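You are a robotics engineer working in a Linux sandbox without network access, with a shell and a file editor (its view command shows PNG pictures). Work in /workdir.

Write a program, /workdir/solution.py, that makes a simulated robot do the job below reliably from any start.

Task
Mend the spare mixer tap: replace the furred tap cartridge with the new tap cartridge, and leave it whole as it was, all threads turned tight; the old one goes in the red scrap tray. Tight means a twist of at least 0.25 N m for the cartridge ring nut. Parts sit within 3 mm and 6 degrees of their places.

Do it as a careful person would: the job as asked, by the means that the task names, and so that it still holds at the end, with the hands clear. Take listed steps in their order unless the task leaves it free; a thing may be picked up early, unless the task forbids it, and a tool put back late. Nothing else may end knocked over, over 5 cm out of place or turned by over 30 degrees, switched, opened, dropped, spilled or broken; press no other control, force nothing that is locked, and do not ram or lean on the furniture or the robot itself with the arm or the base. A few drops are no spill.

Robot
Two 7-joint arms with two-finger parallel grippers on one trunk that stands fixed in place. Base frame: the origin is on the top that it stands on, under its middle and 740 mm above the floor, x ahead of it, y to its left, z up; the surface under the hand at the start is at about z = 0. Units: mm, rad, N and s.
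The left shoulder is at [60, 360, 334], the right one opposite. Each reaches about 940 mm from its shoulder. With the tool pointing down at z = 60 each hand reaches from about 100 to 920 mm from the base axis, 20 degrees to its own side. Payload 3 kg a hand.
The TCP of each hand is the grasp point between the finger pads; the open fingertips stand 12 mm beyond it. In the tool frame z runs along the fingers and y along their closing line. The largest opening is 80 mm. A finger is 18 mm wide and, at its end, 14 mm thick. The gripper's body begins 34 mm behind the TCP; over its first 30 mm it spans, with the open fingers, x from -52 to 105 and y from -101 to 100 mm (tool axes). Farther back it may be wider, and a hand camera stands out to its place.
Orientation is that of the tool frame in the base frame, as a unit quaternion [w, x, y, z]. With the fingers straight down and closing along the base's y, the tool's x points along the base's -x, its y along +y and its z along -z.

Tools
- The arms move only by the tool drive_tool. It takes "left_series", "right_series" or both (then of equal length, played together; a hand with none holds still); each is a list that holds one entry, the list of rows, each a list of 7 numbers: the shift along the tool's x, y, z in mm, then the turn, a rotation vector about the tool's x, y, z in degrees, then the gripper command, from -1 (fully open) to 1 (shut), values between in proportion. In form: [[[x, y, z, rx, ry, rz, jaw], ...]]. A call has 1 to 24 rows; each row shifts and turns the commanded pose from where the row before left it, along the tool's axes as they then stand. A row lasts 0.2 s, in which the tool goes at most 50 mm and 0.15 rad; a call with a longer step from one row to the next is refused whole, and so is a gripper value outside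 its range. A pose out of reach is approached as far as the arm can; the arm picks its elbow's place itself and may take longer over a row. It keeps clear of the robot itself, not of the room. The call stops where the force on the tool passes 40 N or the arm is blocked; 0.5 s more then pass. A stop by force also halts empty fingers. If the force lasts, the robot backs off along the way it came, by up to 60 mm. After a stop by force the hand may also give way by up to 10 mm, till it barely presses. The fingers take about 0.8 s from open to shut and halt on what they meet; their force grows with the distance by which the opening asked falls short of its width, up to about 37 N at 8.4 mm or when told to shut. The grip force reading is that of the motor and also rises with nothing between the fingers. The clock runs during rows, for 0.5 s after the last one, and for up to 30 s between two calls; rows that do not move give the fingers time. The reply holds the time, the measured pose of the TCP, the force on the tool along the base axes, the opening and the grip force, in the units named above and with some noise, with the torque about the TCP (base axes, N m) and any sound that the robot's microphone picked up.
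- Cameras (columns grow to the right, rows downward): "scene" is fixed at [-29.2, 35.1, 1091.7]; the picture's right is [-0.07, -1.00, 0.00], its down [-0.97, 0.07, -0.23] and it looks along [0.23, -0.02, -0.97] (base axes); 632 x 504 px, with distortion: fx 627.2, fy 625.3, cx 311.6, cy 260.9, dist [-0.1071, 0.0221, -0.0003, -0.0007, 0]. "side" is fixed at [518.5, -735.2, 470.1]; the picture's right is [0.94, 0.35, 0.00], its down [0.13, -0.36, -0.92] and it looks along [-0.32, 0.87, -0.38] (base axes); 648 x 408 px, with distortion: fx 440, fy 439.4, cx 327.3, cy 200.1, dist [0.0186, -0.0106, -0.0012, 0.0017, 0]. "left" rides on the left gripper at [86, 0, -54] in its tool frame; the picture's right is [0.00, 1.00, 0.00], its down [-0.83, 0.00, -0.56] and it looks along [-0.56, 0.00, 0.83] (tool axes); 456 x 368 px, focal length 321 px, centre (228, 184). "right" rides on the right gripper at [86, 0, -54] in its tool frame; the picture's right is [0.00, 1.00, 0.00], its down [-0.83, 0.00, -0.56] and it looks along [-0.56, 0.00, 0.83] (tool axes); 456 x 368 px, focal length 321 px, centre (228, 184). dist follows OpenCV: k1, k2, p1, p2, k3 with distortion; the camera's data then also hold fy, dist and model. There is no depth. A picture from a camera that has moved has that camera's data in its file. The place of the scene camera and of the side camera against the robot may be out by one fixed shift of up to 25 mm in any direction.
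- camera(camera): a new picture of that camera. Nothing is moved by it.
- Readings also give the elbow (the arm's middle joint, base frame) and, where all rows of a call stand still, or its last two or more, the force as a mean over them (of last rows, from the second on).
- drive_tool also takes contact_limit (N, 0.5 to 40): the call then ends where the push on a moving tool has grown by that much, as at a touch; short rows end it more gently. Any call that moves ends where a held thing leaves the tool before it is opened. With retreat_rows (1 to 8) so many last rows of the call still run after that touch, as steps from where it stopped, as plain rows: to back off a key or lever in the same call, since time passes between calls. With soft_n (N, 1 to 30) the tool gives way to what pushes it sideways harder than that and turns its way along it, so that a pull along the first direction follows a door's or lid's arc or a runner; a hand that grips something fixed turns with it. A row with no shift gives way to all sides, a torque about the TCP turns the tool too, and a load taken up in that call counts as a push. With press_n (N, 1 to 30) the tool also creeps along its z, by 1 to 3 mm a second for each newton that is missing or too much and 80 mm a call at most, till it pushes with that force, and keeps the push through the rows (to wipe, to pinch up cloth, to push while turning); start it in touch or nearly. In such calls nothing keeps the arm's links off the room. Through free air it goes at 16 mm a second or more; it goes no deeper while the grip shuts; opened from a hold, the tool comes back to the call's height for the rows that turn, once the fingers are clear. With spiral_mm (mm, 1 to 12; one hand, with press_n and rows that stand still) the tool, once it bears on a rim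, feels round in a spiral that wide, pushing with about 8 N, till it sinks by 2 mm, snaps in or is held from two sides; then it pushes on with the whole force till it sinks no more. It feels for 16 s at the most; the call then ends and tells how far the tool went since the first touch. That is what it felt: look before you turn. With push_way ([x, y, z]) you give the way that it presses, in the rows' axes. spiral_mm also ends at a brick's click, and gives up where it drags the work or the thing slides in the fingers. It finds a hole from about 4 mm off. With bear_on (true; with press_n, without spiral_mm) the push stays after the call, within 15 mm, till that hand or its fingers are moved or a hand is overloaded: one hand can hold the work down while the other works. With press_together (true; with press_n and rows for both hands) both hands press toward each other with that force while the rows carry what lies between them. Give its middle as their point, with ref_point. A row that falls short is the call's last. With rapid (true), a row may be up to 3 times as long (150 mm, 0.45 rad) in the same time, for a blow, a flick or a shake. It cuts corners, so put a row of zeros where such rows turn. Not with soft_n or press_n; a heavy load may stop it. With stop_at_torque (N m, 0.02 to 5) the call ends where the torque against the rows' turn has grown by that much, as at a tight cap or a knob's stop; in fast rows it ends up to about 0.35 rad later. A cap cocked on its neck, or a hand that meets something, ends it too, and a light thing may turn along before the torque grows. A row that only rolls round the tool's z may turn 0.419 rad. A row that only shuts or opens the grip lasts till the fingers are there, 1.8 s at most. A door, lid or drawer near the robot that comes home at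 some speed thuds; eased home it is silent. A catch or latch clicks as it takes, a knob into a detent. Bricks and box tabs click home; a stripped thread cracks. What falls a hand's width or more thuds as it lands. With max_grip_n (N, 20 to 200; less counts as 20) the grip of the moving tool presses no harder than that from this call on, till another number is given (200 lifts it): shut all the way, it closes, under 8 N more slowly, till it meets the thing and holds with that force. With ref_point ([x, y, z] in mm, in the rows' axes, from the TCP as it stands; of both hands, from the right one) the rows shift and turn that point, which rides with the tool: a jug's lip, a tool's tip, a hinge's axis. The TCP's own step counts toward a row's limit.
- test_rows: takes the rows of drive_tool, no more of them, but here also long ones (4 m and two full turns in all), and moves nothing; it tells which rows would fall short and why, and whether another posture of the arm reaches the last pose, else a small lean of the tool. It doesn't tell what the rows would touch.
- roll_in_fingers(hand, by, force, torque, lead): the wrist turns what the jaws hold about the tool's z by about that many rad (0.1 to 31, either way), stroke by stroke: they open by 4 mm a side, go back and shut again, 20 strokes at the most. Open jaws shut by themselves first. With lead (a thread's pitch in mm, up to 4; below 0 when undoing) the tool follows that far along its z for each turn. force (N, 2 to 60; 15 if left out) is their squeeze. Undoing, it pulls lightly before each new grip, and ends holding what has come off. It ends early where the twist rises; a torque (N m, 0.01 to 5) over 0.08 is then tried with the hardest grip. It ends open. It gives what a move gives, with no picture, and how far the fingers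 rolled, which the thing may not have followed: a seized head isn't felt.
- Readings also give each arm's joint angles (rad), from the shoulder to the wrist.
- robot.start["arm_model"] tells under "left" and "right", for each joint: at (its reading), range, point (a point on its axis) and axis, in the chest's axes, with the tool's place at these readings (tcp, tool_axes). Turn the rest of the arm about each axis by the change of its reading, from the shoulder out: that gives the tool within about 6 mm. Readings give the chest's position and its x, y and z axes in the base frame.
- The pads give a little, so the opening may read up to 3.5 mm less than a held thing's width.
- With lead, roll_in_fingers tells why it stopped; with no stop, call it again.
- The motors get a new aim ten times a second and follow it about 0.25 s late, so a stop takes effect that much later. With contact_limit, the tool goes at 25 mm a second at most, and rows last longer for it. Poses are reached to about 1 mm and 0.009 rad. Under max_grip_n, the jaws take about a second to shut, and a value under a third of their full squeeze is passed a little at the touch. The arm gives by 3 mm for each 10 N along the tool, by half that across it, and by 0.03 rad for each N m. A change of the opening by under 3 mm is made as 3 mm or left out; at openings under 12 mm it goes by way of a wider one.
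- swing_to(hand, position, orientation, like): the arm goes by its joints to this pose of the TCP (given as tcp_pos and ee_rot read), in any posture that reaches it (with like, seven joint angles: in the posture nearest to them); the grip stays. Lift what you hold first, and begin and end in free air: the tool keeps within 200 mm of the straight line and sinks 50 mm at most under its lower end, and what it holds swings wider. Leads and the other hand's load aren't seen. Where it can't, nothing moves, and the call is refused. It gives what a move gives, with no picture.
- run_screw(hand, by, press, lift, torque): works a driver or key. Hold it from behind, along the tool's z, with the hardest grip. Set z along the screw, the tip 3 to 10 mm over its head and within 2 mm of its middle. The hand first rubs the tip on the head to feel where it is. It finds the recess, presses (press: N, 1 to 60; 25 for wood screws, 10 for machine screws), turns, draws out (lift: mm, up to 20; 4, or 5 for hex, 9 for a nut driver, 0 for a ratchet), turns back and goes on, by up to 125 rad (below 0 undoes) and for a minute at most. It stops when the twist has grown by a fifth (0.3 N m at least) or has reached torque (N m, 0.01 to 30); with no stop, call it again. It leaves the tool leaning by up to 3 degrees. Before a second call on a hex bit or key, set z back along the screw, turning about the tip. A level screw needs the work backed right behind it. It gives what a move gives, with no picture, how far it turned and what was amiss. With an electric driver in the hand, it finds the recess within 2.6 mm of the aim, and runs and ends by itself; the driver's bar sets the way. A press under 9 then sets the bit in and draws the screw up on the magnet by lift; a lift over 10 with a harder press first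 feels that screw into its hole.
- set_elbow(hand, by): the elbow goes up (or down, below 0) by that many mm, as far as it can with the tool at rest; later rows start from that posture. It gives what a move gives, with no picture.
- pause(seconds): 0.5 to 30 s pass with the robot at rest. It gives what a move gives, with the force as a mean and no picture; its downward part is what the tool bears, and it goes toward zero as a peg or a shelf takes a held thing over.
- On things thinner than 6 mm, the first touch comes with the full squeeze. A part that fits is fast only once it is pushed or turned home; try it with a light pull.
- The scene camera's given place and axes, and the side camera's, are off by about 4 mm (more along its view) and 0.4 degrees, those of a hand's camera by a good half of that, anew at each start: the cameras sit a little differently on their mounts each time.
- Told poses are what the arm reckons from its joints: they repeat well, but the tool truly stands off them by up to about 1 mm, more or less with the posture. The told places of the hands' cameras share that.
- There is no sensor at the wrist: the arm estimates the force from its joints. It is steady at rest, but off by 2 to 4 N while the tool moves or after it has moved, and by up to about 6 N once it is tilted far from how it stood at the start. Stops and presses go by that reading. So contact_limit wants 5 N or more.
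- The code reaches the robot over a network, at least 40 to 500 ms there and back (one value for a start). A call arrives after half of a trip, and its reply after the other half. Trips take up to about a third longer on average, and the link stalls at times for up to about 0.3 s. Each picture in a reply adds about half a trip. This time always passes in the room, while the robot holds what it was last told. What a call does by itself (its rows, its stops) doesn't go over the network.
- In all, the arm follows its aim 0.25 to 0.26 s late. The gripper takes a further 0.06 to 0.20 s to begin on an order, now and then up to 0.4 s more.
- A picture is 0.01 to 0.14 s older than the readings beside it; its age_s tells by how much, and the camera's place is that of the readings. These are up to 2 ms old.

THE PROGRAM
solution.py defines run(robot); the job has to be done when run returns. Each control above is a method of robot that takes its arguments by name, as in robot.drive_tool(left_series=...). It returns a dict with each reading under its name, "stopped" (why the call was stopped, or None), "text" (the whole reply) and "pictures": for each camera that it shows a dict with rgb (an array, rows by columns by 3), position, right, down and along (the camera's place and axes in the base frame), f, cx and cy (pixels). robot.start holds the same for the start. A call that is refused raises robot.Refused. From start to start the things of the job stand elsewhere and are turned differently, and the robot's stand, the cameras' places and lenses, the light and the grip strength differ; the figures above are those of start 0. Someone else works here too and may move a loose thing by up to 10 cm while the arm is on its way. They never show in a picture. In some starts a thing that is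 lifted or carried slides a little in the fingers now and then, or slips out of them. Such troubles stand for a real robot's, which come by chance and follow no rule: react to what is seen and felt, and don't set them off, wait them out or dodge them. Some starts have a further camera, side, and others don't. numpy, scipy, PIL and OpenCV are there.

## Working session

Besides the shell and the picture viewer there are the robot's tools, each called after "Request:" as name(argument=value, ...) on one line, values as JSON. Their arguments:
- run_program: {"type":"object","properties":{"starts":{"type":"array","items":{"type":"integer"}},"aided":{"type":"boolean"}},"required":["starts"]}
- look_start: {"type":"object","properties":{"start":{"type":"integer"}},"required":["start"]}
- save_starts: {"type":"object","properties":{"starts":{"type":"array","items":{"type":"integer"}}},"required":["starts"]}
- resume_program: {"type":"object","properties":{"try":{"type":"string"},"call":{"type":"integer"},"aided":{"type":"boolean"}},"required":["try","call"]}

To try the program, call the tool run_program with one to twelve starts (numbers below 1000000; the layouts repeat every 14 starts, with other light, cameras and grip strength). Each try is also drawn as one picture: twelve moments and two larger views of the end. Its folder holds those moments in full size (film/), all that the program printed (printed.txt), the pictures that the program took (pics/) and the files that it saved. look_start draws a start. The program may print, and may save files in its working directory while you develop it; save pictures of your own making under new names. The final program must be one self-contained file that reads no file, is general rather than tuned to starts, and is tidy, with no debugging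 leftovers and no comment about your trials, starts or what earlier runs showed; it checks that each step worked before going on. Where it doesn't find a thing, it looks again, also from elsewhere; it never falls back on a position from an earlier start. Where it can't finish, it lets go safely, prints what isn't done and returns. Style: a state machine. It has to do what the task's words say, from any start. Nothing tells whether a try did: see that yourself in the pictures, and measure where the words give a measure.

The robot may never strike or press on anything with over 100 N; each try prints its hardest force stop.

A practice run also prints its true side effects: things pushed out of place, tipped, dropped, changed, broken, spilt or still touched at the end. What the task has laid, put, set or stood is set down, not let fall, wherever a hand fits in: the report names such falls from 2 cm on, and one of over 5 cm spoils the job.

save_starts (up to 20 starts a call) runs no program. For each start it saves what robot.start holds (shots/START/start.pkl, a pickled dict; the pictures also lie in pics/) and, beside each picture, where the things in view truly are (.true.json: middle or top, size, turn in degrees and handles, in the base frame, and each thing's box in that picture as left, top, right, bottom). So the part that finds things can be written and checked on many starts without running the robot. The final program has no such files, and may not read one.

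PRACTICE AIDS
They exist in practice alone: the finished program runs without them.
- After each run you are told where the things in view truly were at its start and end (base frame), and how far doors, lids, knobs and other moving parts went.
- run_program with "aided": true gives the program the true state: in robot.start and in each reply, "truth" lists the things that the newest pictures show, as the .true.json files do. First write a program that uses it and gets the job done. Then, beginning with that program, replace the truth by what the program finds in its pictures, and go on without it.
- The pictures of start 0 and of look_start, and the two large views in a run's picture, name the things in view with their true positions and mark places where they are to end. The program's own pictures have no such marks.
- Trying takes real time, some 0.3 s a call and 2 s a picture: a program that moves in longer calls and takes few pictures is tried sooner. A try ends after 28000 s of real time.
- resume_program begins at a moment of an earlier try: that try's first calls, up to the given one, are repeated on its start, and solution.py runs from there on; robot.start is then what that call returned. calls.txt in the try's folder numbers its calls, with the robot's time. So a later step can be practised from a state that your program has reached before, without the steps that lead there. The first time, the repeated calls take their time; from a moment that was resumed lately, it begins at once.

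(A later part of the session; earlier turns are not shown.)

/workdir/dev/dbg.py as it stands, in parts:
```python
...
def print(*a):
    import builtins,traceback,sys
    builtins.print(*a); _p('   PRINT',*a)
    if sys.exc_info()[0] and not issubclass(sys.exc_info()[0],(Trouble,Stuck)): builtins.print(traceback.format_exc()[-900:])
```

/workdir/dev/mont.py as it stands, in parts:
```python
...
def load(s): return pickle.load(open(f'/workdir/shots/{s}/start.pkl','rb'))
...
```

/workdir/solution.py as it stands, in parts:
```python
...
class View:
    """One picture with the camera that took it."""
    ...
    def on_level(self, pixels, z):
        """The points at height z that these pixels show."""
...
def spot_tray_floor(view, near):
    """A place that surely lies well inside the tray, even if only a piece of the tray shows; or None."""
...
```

```bash
cd /workdir && sed -n 1386,1640p solution.py; cat dev/log.py | head -60; cat dev/dbg.py | head -60
```

```text
    def tighten(self):
        low, high = self.strokes
        arm = self.grip_nut(high)
        while self.screwed < THREAD_TURN - 90:
            turn = min(high - low, THREAD_TURN - 70 - self.screwed)
            self.screwed += turn
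            if self.stroke(high - turn, stop_at_torque=0.6):
                self.screwed = THREAD_TURN
            self.grip_nut(high, again=True)
        for _ in range(45):     # in short turns, which keep the hand within the yaws that it has room for
            tight = arm.roll(by=0.5, force=60, torque=TIGHT_TWIST, lead=THREAD_PITCH)
            if tight:
                break
            self.grip_nut(high, again=True)
        self.screwed = THREAD_TURN
        self.note(NUT, Lie.standing(self.tap.foot, NUT.seat))
        self.release()
        arm.untwist()
        if not tight or not self.check_seat(NUT, NUT.seat):
            raise Trouble("the ring nut is not tight on its seat")
        self.fitted.append(NUT)
        return State.DECIDE

    def search(self):
        part = self.part
        self.room.things["unseen"] = [Block(self.tap.foot, 170, 45)]
        for place in self.places_to_search(self.lost[part]):
            view = self.look_at(place, 265)
            for guess in self.guesses(part, view, place) if view else ():
                lie = self.confirm(part, guess, view)
                if lie:
                    del self.lost[part], self.room.things["unseen"]
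                    self.note(part, lie)
                    self.map_room()
                    self.scrapped |= part is OLD and self.settled_in_tray(lie)
                    return State.DECIDE
        raise Stuck(f"the {part.name} is nowhere to be found within reach")

    def recover(self):
        arm = self.arm
        if not self.measured:
            for arm in self.arms:
                if arm.reply.get("stopped") and arm.barred:
                    self.note_obstacle(arm.barred[-1], 1000)
                    arm.retreat(arm.home)
            return State.SURVEY
        grip, arm.grip = arm.grip, 0.0
        arm.grip = opening = arm.jaws(arm.opening)
        if self.hold and opening < 4:
            self.lose(self.part, self.held().at(self.part.middle))
        if self.hold and opening < grip - 3:
            return State.RESCUE
        if not self.hold:
            arm.jaws(max(opening + 16, 40))
            arm.retreat(backed_off(arm.pose, 30), step=8)
            arm.retreat(raised(arm.pose, np.clip(200 - arm.pose[2], 0, 40)), step=8, rest=1)
        else:
            self.lift()
        return State.DECIDE

    def rescue(self):
        arm, lie = self.arm, self.held()
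        self.take_up(Lie(lie.foot - SAG * UP, lie.axes))
        self.get_clear()
        places, room = self.free_places()
        poses = arm.pose + (places - point(lie.at(self.part.middle), self.part.lowest(self.held()) - 15)) @ np.eye(3, 5)
        costs = apart(poses, arm.pose) / 12 - np.minimum(room, 100) + 25 * self.losses_at(places, 40)
        if arm.reach(poses, costs + arm.cost(poses, 0), 0) is None:
            raise Stuck(f"there is no room for the {self.part.name}")
        self.lower_and_let_go()
        return self.lose(self.part, arm.pose)

    def inspect(self):
        for arm in self.arms:
            self.put_away(arm)
        if not self.worker.latched:
            self.fitted.remove(LEVER)
            return State.DECIDE
        if not self.shows_in_tray(self.overhead()):
            view = self.look_at(self.tray.foot, 265)
            if view and not self.shows_in_tray(view):
                self.scrapped = False
                return self.lose(OLD, self.tray.foot)
            self.put_away(self.arm)
        print("The tap has its new cartridge, and the old one is in the scrap tray.")
        return State.DONE

    def give_up(self):
        undone = [f"the {part.name} is not fitted" for part in (NEW, NUT, LEVER) if part not in self.fitted]
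        print("Not done:", "; ".join(["the old cartridge is not in the tray"] * (not self.scrapped) + undone))
        for step in (self.park, self.lower_and_let_go, lambda: self.put_away(self.arm)):
            with suppress(Trouble, Stuck, self.robot.Refused):
                if self.arm and (self.hold or step != self.park):
                    step()
        return State.DONE

    # What is where.

    def note(self, part, lie):
        self.lies[part] = lie
        self.room.things[part.name] = [Block(centre, centre[2] + 0.7 * radius, radius) for centre, radius in
                                       zip(lie.at(part.balls[:, :3]), part.balls[:, 3])]

    def note_obstacle(self, place, height):
        self.room.things.setdefault("obstacles", []).append(Block(place, height, 30))

    def forget(self, part):
        self.lies.pop(part, None)
        self.room.things.pop(part.name, None)

    def lose(self, part, place):
        print(f"Looking for the {part.name}.")
        self.forget(part)
        self.lost[part], self.hold, self.arm.load = point(place, 0), None, NO_LOAD
        self.losses.append((part, place))
        return State.DECIDE

    def hand_over(self):
        """The arm in use cannot reach into the tray: have the old cartridge parked for the other one."""
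        self.scrapper = next(arm for arm in self.arms if arm is not self.arm)
        self.handovers += 1
        if self.handovers > 4:
            raise Stuck("the scrap tray is out of reach")
        return State.PARK

    def taker(self):
        """The arm that should take the present part up."""
        return self.scrapper if self.part is OLD else self.worker

    def take_up(self, lie):
        """From now on the part, which lies so, rides with the hand."""
        self.forget(self.part)
        self.hold = Hold(self.part, lie.within(self.arm.tool()))
        self.arm.load = np.c_[self.hold.lie.at(self.part.balls[:, :3]), self.part.balls[:, 3]]

    def held(self):
        return self.hold.lie.out_of(self.arm.tool())

    def on_tap(self, part):
        middle = self.lies[part].at(part.middle) if part in self.lies else None
        return middle is not None and apart(middle, self.tap.foot) < 35 and middle[2] > 65

    def on_thread(self):
        return self.on_tap(NUT) and self.lies[NUT].foot[2] < NUT.seat + 7.5

    def settled_in_tray(self, lie):
        """Tell whether the old cartridge is in the tray: clear of the rim, or else not to be laid any better."""
        middle = lie.at(OLD.middle)
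        leaning = 10 < lie.tilt < 80
        return self.surface(middle) == TRAY_FLOOR and (not leaning or self.losses_at(middle, 60) > 1)

    def around(self, part):
        """The things that the hand may come close to when it handles this part."""
        if part in self.lies and not self.on_tap(part):
            return [part.name, "tray"]
        return ["tap", part.name] + [other.name for other in self.lies if self.on_tap(other)]

    def place_tap(self, lie):
        tap = self.tap = Lie.standing(lie.foot, 0, lie.heading)
        self.room.things["tap"] = [Block(tap.foot, MOUTH, 26), Block(tap.foot, 7, 0, tap.heading, PLATE),
                                   Block(tap.foot, 18, 0, tap.heading, PLINTH),
                                   Block(tap.at((55, 0, 0)), 75, 15, tap.heading, (50, 0))]
        for part in (LEVER, NUT, OLD):
            self.note(part, Lie.standing(tap.foot, part.seat, tap.heading))

    def place_tray(self, place, heading):
        self.tray = Lie.standing(place, 0, heading)
        self.room.things["tray"] = [Block(place, TRAY_RIM, 12, heading, np.array(TRAY) - 10)]
        self.room.things["tray's rim"] = [
            Block(self.tray.foot + out * level(heading + turn), TRAY_RIM, 0, heading + turn, (0, along))
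            for turn, (out, along) in zip((0, 90, 180, 270), (TRAY, TRAY[::-1]) * 2)]

    # Seeing.

    def overhead(self):
        view = View(self.robot.camera(camera="scene")["pictures"]["scene"])
        view.origin = view.told_origin + self.scene_shift
        return view

    def spot_layout(self):
        """Take from the pictures so far where the things roughly are, and map the room round them."""
        def first(spot):
            return next((found for found in map(spot, self.overheads + self.close_views) if found is not None), None)

        tap, tray, blue = None if self.measured else first(spot_tap), first(spot_tray), first(spot_blue)
        if tap is not None:
            self.tap = Lie.standing(tap)
            self.room.things["tap"] = [Block(tap, 150, 125)]
            self.arms.sort(key=lambda arm: abs(apart(tap, arm.shoulder) - 500))
        if tray is not None:
            self.place_tray(*tray)
        if blue is not None:
            self.note(NEW, Lie.standing(blue))
        self.map_room()

    def see_past(self, arm):
        """Take one more picture from above; first the arm moves aside, if it hides the tap's surroundings."""
        poses = arm.aloft(np.sign(arm.shoulder[1]) * np.arange(30.0, -70, -10))
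        forearm = np.linspace(*arm.joints(poses)[:2], 8)
        gaps = distance_to_segment(forearm, self.tap.foot, self.overheads[0].origin).min(axis=0)
        if gaps[0] < 150:
            arm.reach(poses, arm.cost(poses, 0) - gaps, 0)
        self.overheads.append(self.overhead())
        self.spot_layout()

    def map_room(self):
        small = [(thing.foot, half[0] + 10) for thing, half in ((self.tap, PLATE), (self.tray, TRAY)) if thing]
        self.room.map(self.overheads, self.close_views, small)

    def see_tap(self, view):
        """Where this picture shows the tap; seen from the pose of the work, it shares that pose's errors."""
        found = fit(assembly(filter(self.on_tap, self.lies)), self.tap, [view], (0.7, 0.7, 0.7, 0, 0, 0))
        return found.lie if found.share > SEEN else self.tap

    def see_on_tap(self, part, view):
        """The part's lie on the tap, or None if this picture looks more like the tap without it."""
        tap = self.see_tap(view)
        if part is LEVER:
            lies = [Lie.standing(tap.foot, part.seat + rise, turn) for rise in (0, 6) for turn in range(0, 360, 6)]
            lever = search(part.solids, lies, view, 0, (1, 1, 3, 0, 0, 5)).lie
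            tap = Lie.standing(tap.foot, tap.foot[2], lever.heading)
        rest = assembly(other for other in self.lies if other is not part and self.on_tap(other))
        heights = part.seat + np.arange(-2, 13, 0.5)
        gains = [Outline(rest + [solid.lifted(z) for solid in part.solids], tap, view).gain(tap) for z in heights]
        if max(gains) - Outline(rest, tap, view).gain(tap) < (-20 if part is NUT else 60):
            return None
        return Lie.standing(tap.foot, heights[np.argmax(gains)], tap.heading)

    def see_again(self, part, least):
        """Check from close by that the part is where it was, and bring its lie on the table up to date."""
        view = self.arm.look()
        if self.on_tap(part):
            return self.see_on_tap(part, view) is not None
        found = search(part.solids, [self.lies[part]], view, 14, FLAT)
        if found.share > SEEN:
            self.note(part, found.lie)
        return found.share > least

    def see_held(self, view):
        """Measure how the part lies in the fingers now: it may have slid down or swung."""
        tool, long = self.arm.tool(), self.part in (OLD, NEW)
        leeway = (0.7 * long, 2, 4, 0, 3 * long, 0)
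        guesses = [self.hold.lie.nudged(np.array([*tool.axes[2] * -slide, 0, swing, 0]))
                   for slide, swing in [(0, 0), (3.5, 0), (7, 0), (12, 0)] + [(0, 7), (0, -7)] * long]
        fits = [fit(self.part.solids, guess.out_of(tool), [view], leeway, tool) for guess in guesses]
        found = max(fits, key=lambda found: found.gain * (1.12 if found is fits[0] else 1))
        if found.share > (0.15 if abs(self.hold.upright_pitch) < 30 else 0.28):
            self.take_up(found.lie)

    def check_seat(self, part, z):
        """Tell whether a picture shows the part on the tap at this height, and facing the tap's way."""
        lie = self.see_on_tap(part, self.arm.look())
        return lie is not None and abs(lie.foot[2] - z) < 3 and abs(wrap(lie.heading - self.tap.heading)) < 4

    def shows_in_tray(self, view):


# ---- dev only
import pickle, time as _time
np.set_printoptions(precision=1, suppress=True, linewidth=220)
OFFLINE=False
class Spy:
    """Wraps the robot: prints each call, saves pictures with truth."""
    def __init__(s, robot, verbose=True):
        s.r=robot; s.start=robot.start; s.last=robot.start; s.Refused=robot.Refused; s.n=0; s.tag=''; s.log=[]; s.verbose=verbose
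        s.truth={t['name']:t for t in robot.start.get('truth') or []}
        if not OFFLINE: pickle.dump(dict(robot.start),open('replay.pkl','wb'))
    def __getattr__(s,name):
        def call(**kw):
            try: r=getattr(s.r,name)(**kw)
            except s.Refused as e:
                _p('   REFUSED',name,e); raise
            s.n+=1
            q=dict(r); q['pictures']={c:dict(p,rgb=cv2.imencode('.png',p['rgb'])[1]) for c,p in (r.get('pictures') or {}).items()}
            if not OFFLINE:
                with open('replay.pkl','ab') as o: pickle.dump((name,kw,q),o)
            if name=='camera':
                c=kw['camera']; p=dict(r['pictures'][c]); p['rgb']=cv2.imencode('.png',p['rgb'][...,::-1])[1]
                for t in r.get('truth') or []: s.truth[t['name']]=t
                import sys; f=sys._getframe(1); st=[]
                while f and len(st)<4: st.append(f.f_code.co_name); f=f.f_back
                rec=dict(n=s.n,cam=c,tag=s.tag,stack=st,pic=p,truth=r.get('truth'),rd={k:v for k,v in s.last.items() if k not in('pictures','truth','arm_model')})
                if not OFFLINE:
                    with open('log.pkl','ab') as o: pickle.dump(rec,o)
                if True: _p(f'  {s.n} pic {c} {st[1:3]}',' | '.join(f"{t['name'][:6]} {[int(v) for v in t['centre']]} {t['yaw']:.0f} {t['tilt']}" for t in r.get('truth') or [] if any(k in t['name'] for k in('cartridge','lever'))))
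            elif name=='test_rows':
                bad=[v for k,v in r.items() if 'fall short' in k and v]
                if bad: _p(f'  {s.n} test short',str(bad)[:150])
            else:
                s.last=r; h=kw.get('hand') or ('left' if 'left_series' in kw else 'right')
                ex=[l for l in r['text'].split('\n') if not l.startswith(('chest','left_','right_','t:','right joints','left joints','stopped'))]
                R=Rotation.from_quat(np.roll(r[h+'_ee_rot'],-1)).as_matrix(); yaw=bearing(R[:,1])-90; pit=np.degrees(np.arctan2(R[:,2]@level(yaw),-R[2,2]))
                _p(f"  {s.n} {name[:5]} {h[0]} t{r['t']:.0f} {np.array(r[h+'_tcp_pos'])} {wrap(yaw):.1f} {pit:.1f} F{np.array(r.get(h+'_mean force',r[h+'_wrist_force']))} Mz{r[h+'_ft_torque'][2]} o{r[h+'_opening']} g{r[h+'_gripper_force']:.0f} q3 {r[h+'_joint angles'][2]:.1f}",(r['stopped'] or '')[:60],str(ex)[:120] if ex else '')
            return r
        return call

# ---- dev only
VERBOSE=False
NAMES={LEVER:'mixer lever',NUT:'cartridge ring nut',OLD:'furred tap cartridge',NEW:'new tap cartridge'}
def _p(*a): open('dbg.txt','a').write(' '.join(str(x) for x in a)+'\n')
_fit=fit
def _wrap(name,cls=Job):
    f=getattr(cls,name)
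    def g(s,*a,**k):
        n=s.robot.n; r=f(s,*a,**k)
        ex=''
        if name=='see_held': ex=f'{s.hold.lie.foot} up {s.hold.upright_pitch:.1f}'
        if name=='see_tap': ex=f'{r.foot-s.tap.foot}'
        if name in('see_again','confirm'): l=r if name=='confirm' else s.lies.get(a[0]); ex=f'{a[0].name} {l.foot} h{l.heading:.0f} t{l.tilt:.0f}' if l else ''
        if name=='guesses': ex=str([(f.foot.round().tolist(),round(f.tilt)) for f in r])
        if name=='see_on_tap': ex=f'{r.foot} {r.heading:.1f}' if r else 'none'
        _p('   ',s.robot.n,name,r if isinstance(r,(bool,np.bool_)) else '',ex,f'share {LAST[0].share:.2f}' if cls is Job else ''); return r
    setattr(cls,name,g)
LAST=[Fit(None,0,0)]
def fit(*a,**k):
    LAST[0]=_fit(*a,**k); return LAST[0]
for _n in 'see_held see_on_tap see_again confirm guesses check_seat shows_in_tray'.split(): _wrap(_n)
for _n in 'roll make_room'.split(): _wrap(_n,Arm)
_yw=Job.yaw_window
def _y(s,*a): r=_yw(s,*a); _p('    window',a,np.array(r)); return r
Job.yaw_window=_y
def _state(name):
    f=getattr(Job,name)
    def g(s):
        if name!='decide':
            _p(s.robot.n,f"t{s.robot.last['t']:.0f}",name.upper(),s.part.name if s.part else '',s.arm.side if s.arm else '')
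            try: open(f'job{s.robot.n}.pkl','wb').write(pickle.dumps(dict(state=name,screwed=s.screwed,scrapped=s.scrapped,fitted=[p.name for p in s.fitted]))) if False else None
            except Exception: pass
        return f(s)
    setattr(Job,name,g)
for _s in State:
    if _s is not State.DONE: _state(_s.name.lower())
def run(robot):
    Job(Spy(robot,VERBOSE)).run()
    import resource; _p('PEAK MB',resource.getrusage(0).ru_maxrss//1024,resource.getrlimit(resource.RLIMIT_AS))
_rl=Job.rate_lever_turns
def _r(s): r=_rl(s); _p('    lever turns',r); return r
Job.rate_lever_turns=_r
_bo=best_of
def best_of(f): LAST[0]=_bo(f); return LAST[0]
def print(*a):
    import builtins,traceback,sys
    builtins.print(*a); _p('   PRINT',*a)
    if sys.exc_info()[0] and not issubclass(sys.exc_info()[0],(Trouble,Stuck)): builtins.print(traceback.format_exc()[-900:])
```

```bash
cd /workdir && cat > dev/t357.py <<'E'
import json, numpy as np, importlib.util, cv2
from PIL import Image
np.set_printoptions(precision=1, suppress=True)
spec=importlib.util.spec_from_file_location('s','dev/final_100.py'); s=importlib.util.module_from_spec(spec); spec.loader.exec_module(s)
def view(n):
    j=json.load(open(f'runs/104_start357/pics/{n}_right.json')); j['rgb']=np.array(Image.open(f'runs/104_start357/pics/{n}_right.png').convert('RGB'))
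    return s.View(j), j
for n in ('242','247','249','255'):
    v,j=view(n)
    r,d,a=v.axes
    x=-0.83*d-0.56*a; z=-0.56*d+0.83*a
    tcp=v.origin-86*x+54*z
    print(n,'tcp',tcp,'x',x,'z',z,'floor',s.spot_tray_floor(v,np.array([255.,-360,0])))
v,_=view('255')
for z,px in ((25,[(105,135),(342,140),(105,312),(335,315)]),):
    print(v.on_level(np.array(px,float),z))
print('tip',v.on_level(np.array([[220.,119]]),30))
E
python3 dev/t357.py; sed -n 1795,1862p solution.py; grep -n "def touch_down" -A22 solution.py; grep -n "def surface" -A8 solution.py; ls dev | head -100
```

```text
242 tcp [340.4 -95.7  57.5] x [ 0.1 -1.  -0. ] z [-0.  0. -1.] floor None
247 tcp [ 255.3 -356.7   71.1] x [-0.9 -0.   0.5] z [-0.5 -0.  -0.9] floor [ 244. -362.    0.]
249 tcp [ 248.  -357.7   71.2] x [-0.9 -0.   0.5] z [-0.5 -0.  -0.9] floor [ 244. -362.    0.]
255 tcp [ 264.7 -357.   104. ] x [-0.9 -0.   0.5] z [-0.5 -0.  -0.9] floor [ 256. -362.    0.]
[[ 205.5 -422.6   25. ]
 [ 205.2 -298.9   25. ]
 [ 301.  -423.    25. ]
 [ 299.5 -298.    25. ]]
tip [[ 196.4 -362.6   30. ]]
            if part is OLD:
                cost += abs(pitch)
            else:
                cost += 1.2 * min(abs(hold.upright_pitch), 25) + 2 * hold.best_pitch()[1]
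            options.append((pose, width, cost + 12 * (rank if lie.tilt < 45 else len(part.grips) - 1 - rank)))
        return [np.array(column) for column in zip(*options)]

    def rough_grasps(self, part, lie, opening):
        """Poses at any yaw that have the part between the fingers, which will turn it as they close."""
        places = lie.at([part.middle, (0, 0, part.skin[:, 2].max() / 2)])
        poses = [pose_at(place, max(place[2] + rise, part.lowest(lie) + least_height(pitch) + 0.5), yaw, pitch)
                 for place, rise, yaw, pitch in product(places, (0, 6), range(0, 360, 15), (0, -20, -40, 18, 30, 40))
                 if part.lowest(lie) + least_height(pitch) - hang(TIP_CORNERS, pitch) < place[2] - 2]
        poses = [pose for pose in poses if straddles(pose, opening - 9, part, lie)]
        return np.unique(np.reshape(poses, (-1, 5)), axis=0)

    def free_places(self):
        """Up to 400 places of free table within the taker's reach, and the room round each."""
        places = GRID[::3, ::3].reshape(-1, 3)
        reach = apart(places, self.taker().shoulder)
        places = places[(places[:, 0] > 80) & (apart(places, self.tap.foot) < 520) & (reach > 320) & (reach < 780)]
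        room = self.room.clearance(places + 15 * UP, 0.0, self.arm)
        between = np.linspace(places, self.tap.foot, 12) + 40 * UP
        usable = (room > 26) & (self.room.clearance(between, 0.0, self.arm, self.room.things).min(axis=0) > 0)
        if not usable.any():
            raise Stuck(f"there is no room for the {self.part.name}")
        every = usable.sum() // 400 + 1
        return places[usable][::every], room[usable][::every]

    def free_spots(self):
        """Poses that set the held part down as upright as can be, on free table where it can be taken again."""
        arm, part = self.arm, self.part
        pitch, _ = self.hold.best_pitch()
        fall = self.hold.fall(pitch)
        places, room = self.free_places()
        wanted = 45 if abs(pitch - self.hold.upright_pitch) < 8 else 90
        costs = apart(places, self.tap.foot) / 12 - np.minimum(room, wanted) / 2

        yaws = np.arange(0, 360, 20.0)
        shifts = places[:, None] @ np.eye(3, 5)
        poses = shifts + [self.hold.pose_for((0, 0), fall, yaw, pitch) for yaw in yaws]
        again = shifts + poses_over((0, 0), part.grip, yaws)
        if part is LEVER:
            turn = LEVER_TURNS[self.lever_costs.argmin()]
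            again[..., 3] += self.hold.lie.out_of(Lie.of_tool(pose_at((0, 0), 0, 0, pitch))).heading + turn
        load, arm.load = arm.load, NO_LOAD
        regrasp = self.taker().cost(again, HOVER, ["arms"] * (arm is not self.taker()), 80.0)
        arm.load = load
        regrasp = regrasp if part is LEVER else regrasp.min(axis=1, keepdims=True)
        twisting = abs(arm.polar(poses)[..., 3] - arm.polar(arm.pose)[3]) / 30
        costs = costs[:, None] + twisting + np.minimum(regrasp, 200) + arm.cost(poses, 35, opening=70.0)
        best = np.arange(len(places)), costs.argmin(axis=1)
        return poses[best], costs[best]

    def tray_poses(self):
        """Poses that set the old cartridge in the tray, standing or lying; steep ones as a last resort."""
        arm, poses, costs = self.arm, [], []
        outward = bearing(self.tray.foot - arm.shoulder)
        place, steepest = self.tray.foot + 8 * level(outward), -30 if self.handovers < 2 else -45
        for pitch, twist in product(np.arange(steepest, 21, 5.0), range(-120, 121, 30)):
            tilt = abs(wrap(pitch - self.hold.upright_pitch))
            if not self.hold.fall(pitch):
                poses.append(self.hold.pose_for(place, TRAY_FLOOR, outward + twist, pitch))
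                costs.append(0.8 * min(tilt, abs(tilt - 90)))
        poses = np.array(poses).reshape(-1, 5)
        return poses, costs + arm.cost(poses, HOVER, ["tray", "tray's rim"], 50.0)

    # Going places.
1932:    def touch_down(self, z):
1933-        """Lower the held part till it rests on the surface at this height. Returns how it lies then."""
1934-        arm = self.arm
1935-        self.see_held(arm.look())
1936-        fall = self.hold.fall(arm.pose[4])
1937-        floor = z + hang(TIP_CORNERS, arm.pose[4]) + 1
1938-        arm.lower(raised(arm.pose, max(z + (fall or -3) - self.part.lowest(self.held()), floor - arm.pose[2])))
1939-        lie = self.held()
1940-        if self.part.lowest(lie) > z + fall + 10:
1941-            self.note_obstacle(lie.foot, self.part.lowest(lie))
1942-            raise Trouble(f"the {self.part.name} has touched something on its way down")
1943-        arm.ease()
1944-        self.note(self.part, lie)
1945-        return lie
1946-
1947-    def release(self):
1948-        arm = self.arm
1949-        width = float(arm.read("opening"))
1950-        self.hold, arm.load = None, NO_LOAD
1951-        arm.slacken()
1952-        arm.jaws(width + 3, width + 9, width + 26)
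1953-        arm.retreat(backed_off(arm.pose, 35))
1954-        arm.retreat(raised(arm.pose, max(HOVER - 35, HAND_HEIGHT - arm.pose[2])), rest=1)
1696:    def surface(self, place):
1697-        """The height of what a thing at this place rests on."""
1698-        for thing, half, z in ((self.tap, PLINTH, 18.0), (self.tap, PLATE, 6.5), (self.tray, TRAY, TRAY_FLOOR)):
1699-            if (abs(thing.local(point(place, 0))[:2]) < half).all():
1700-                return z
1701-        return 0.0
1702-
1703-    def unexplained(self, view):
1704-        """This view without the edges of the tap and of the other parts."""
aft.py
blind.py
build.sh
c.sh
calls.py
dbg.py
dims.pkl
dims2.pkl
drop.py
drop2.py
ed.py
exp_handle.py
exp_lay.py
exp_roll.py
exp_roll2.py
final_061.py
final_073.py
final_083.py
final_100.py
hand.py
k1.py
kin.py
lat.py
lat2.py
lg.py
lib0.py
lib1.py
log.py
m1.png
m2.png
m3.png
m357.png
mk_mounts.py
mkstate.py
mont.py
mounts.pkl
mounts3.pkl
p.py
pr.sh
probe.py
pv.py
rb.py
rel.py
replay.py
rolls.py
s.sh
sh.py
snap.py
spoil.py
spoil2.py
src
src_v1
src_v2
src_v3
src_v4
src_v5
src_v6
src_v7
src_v8
src_v9
state.py
state301.py
stub.py
t0.py
t1.py
t10.py
t11.py
t12.py
t13.py
t14.py
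t15.py
t16.py
t17.py
t18.py
t19.py
t2.py
t20.py
t21.py
t22.py
t23.py
t24.py
t25.py
t26.py
t27.py
t28.py
t29.py
t3.py
t30.py
t31.py
t32.py
t33.py
t34.py
t35.py
t357.py
t36.py
t37.py
t4.py
t40.py
t41.py
t42.py
```

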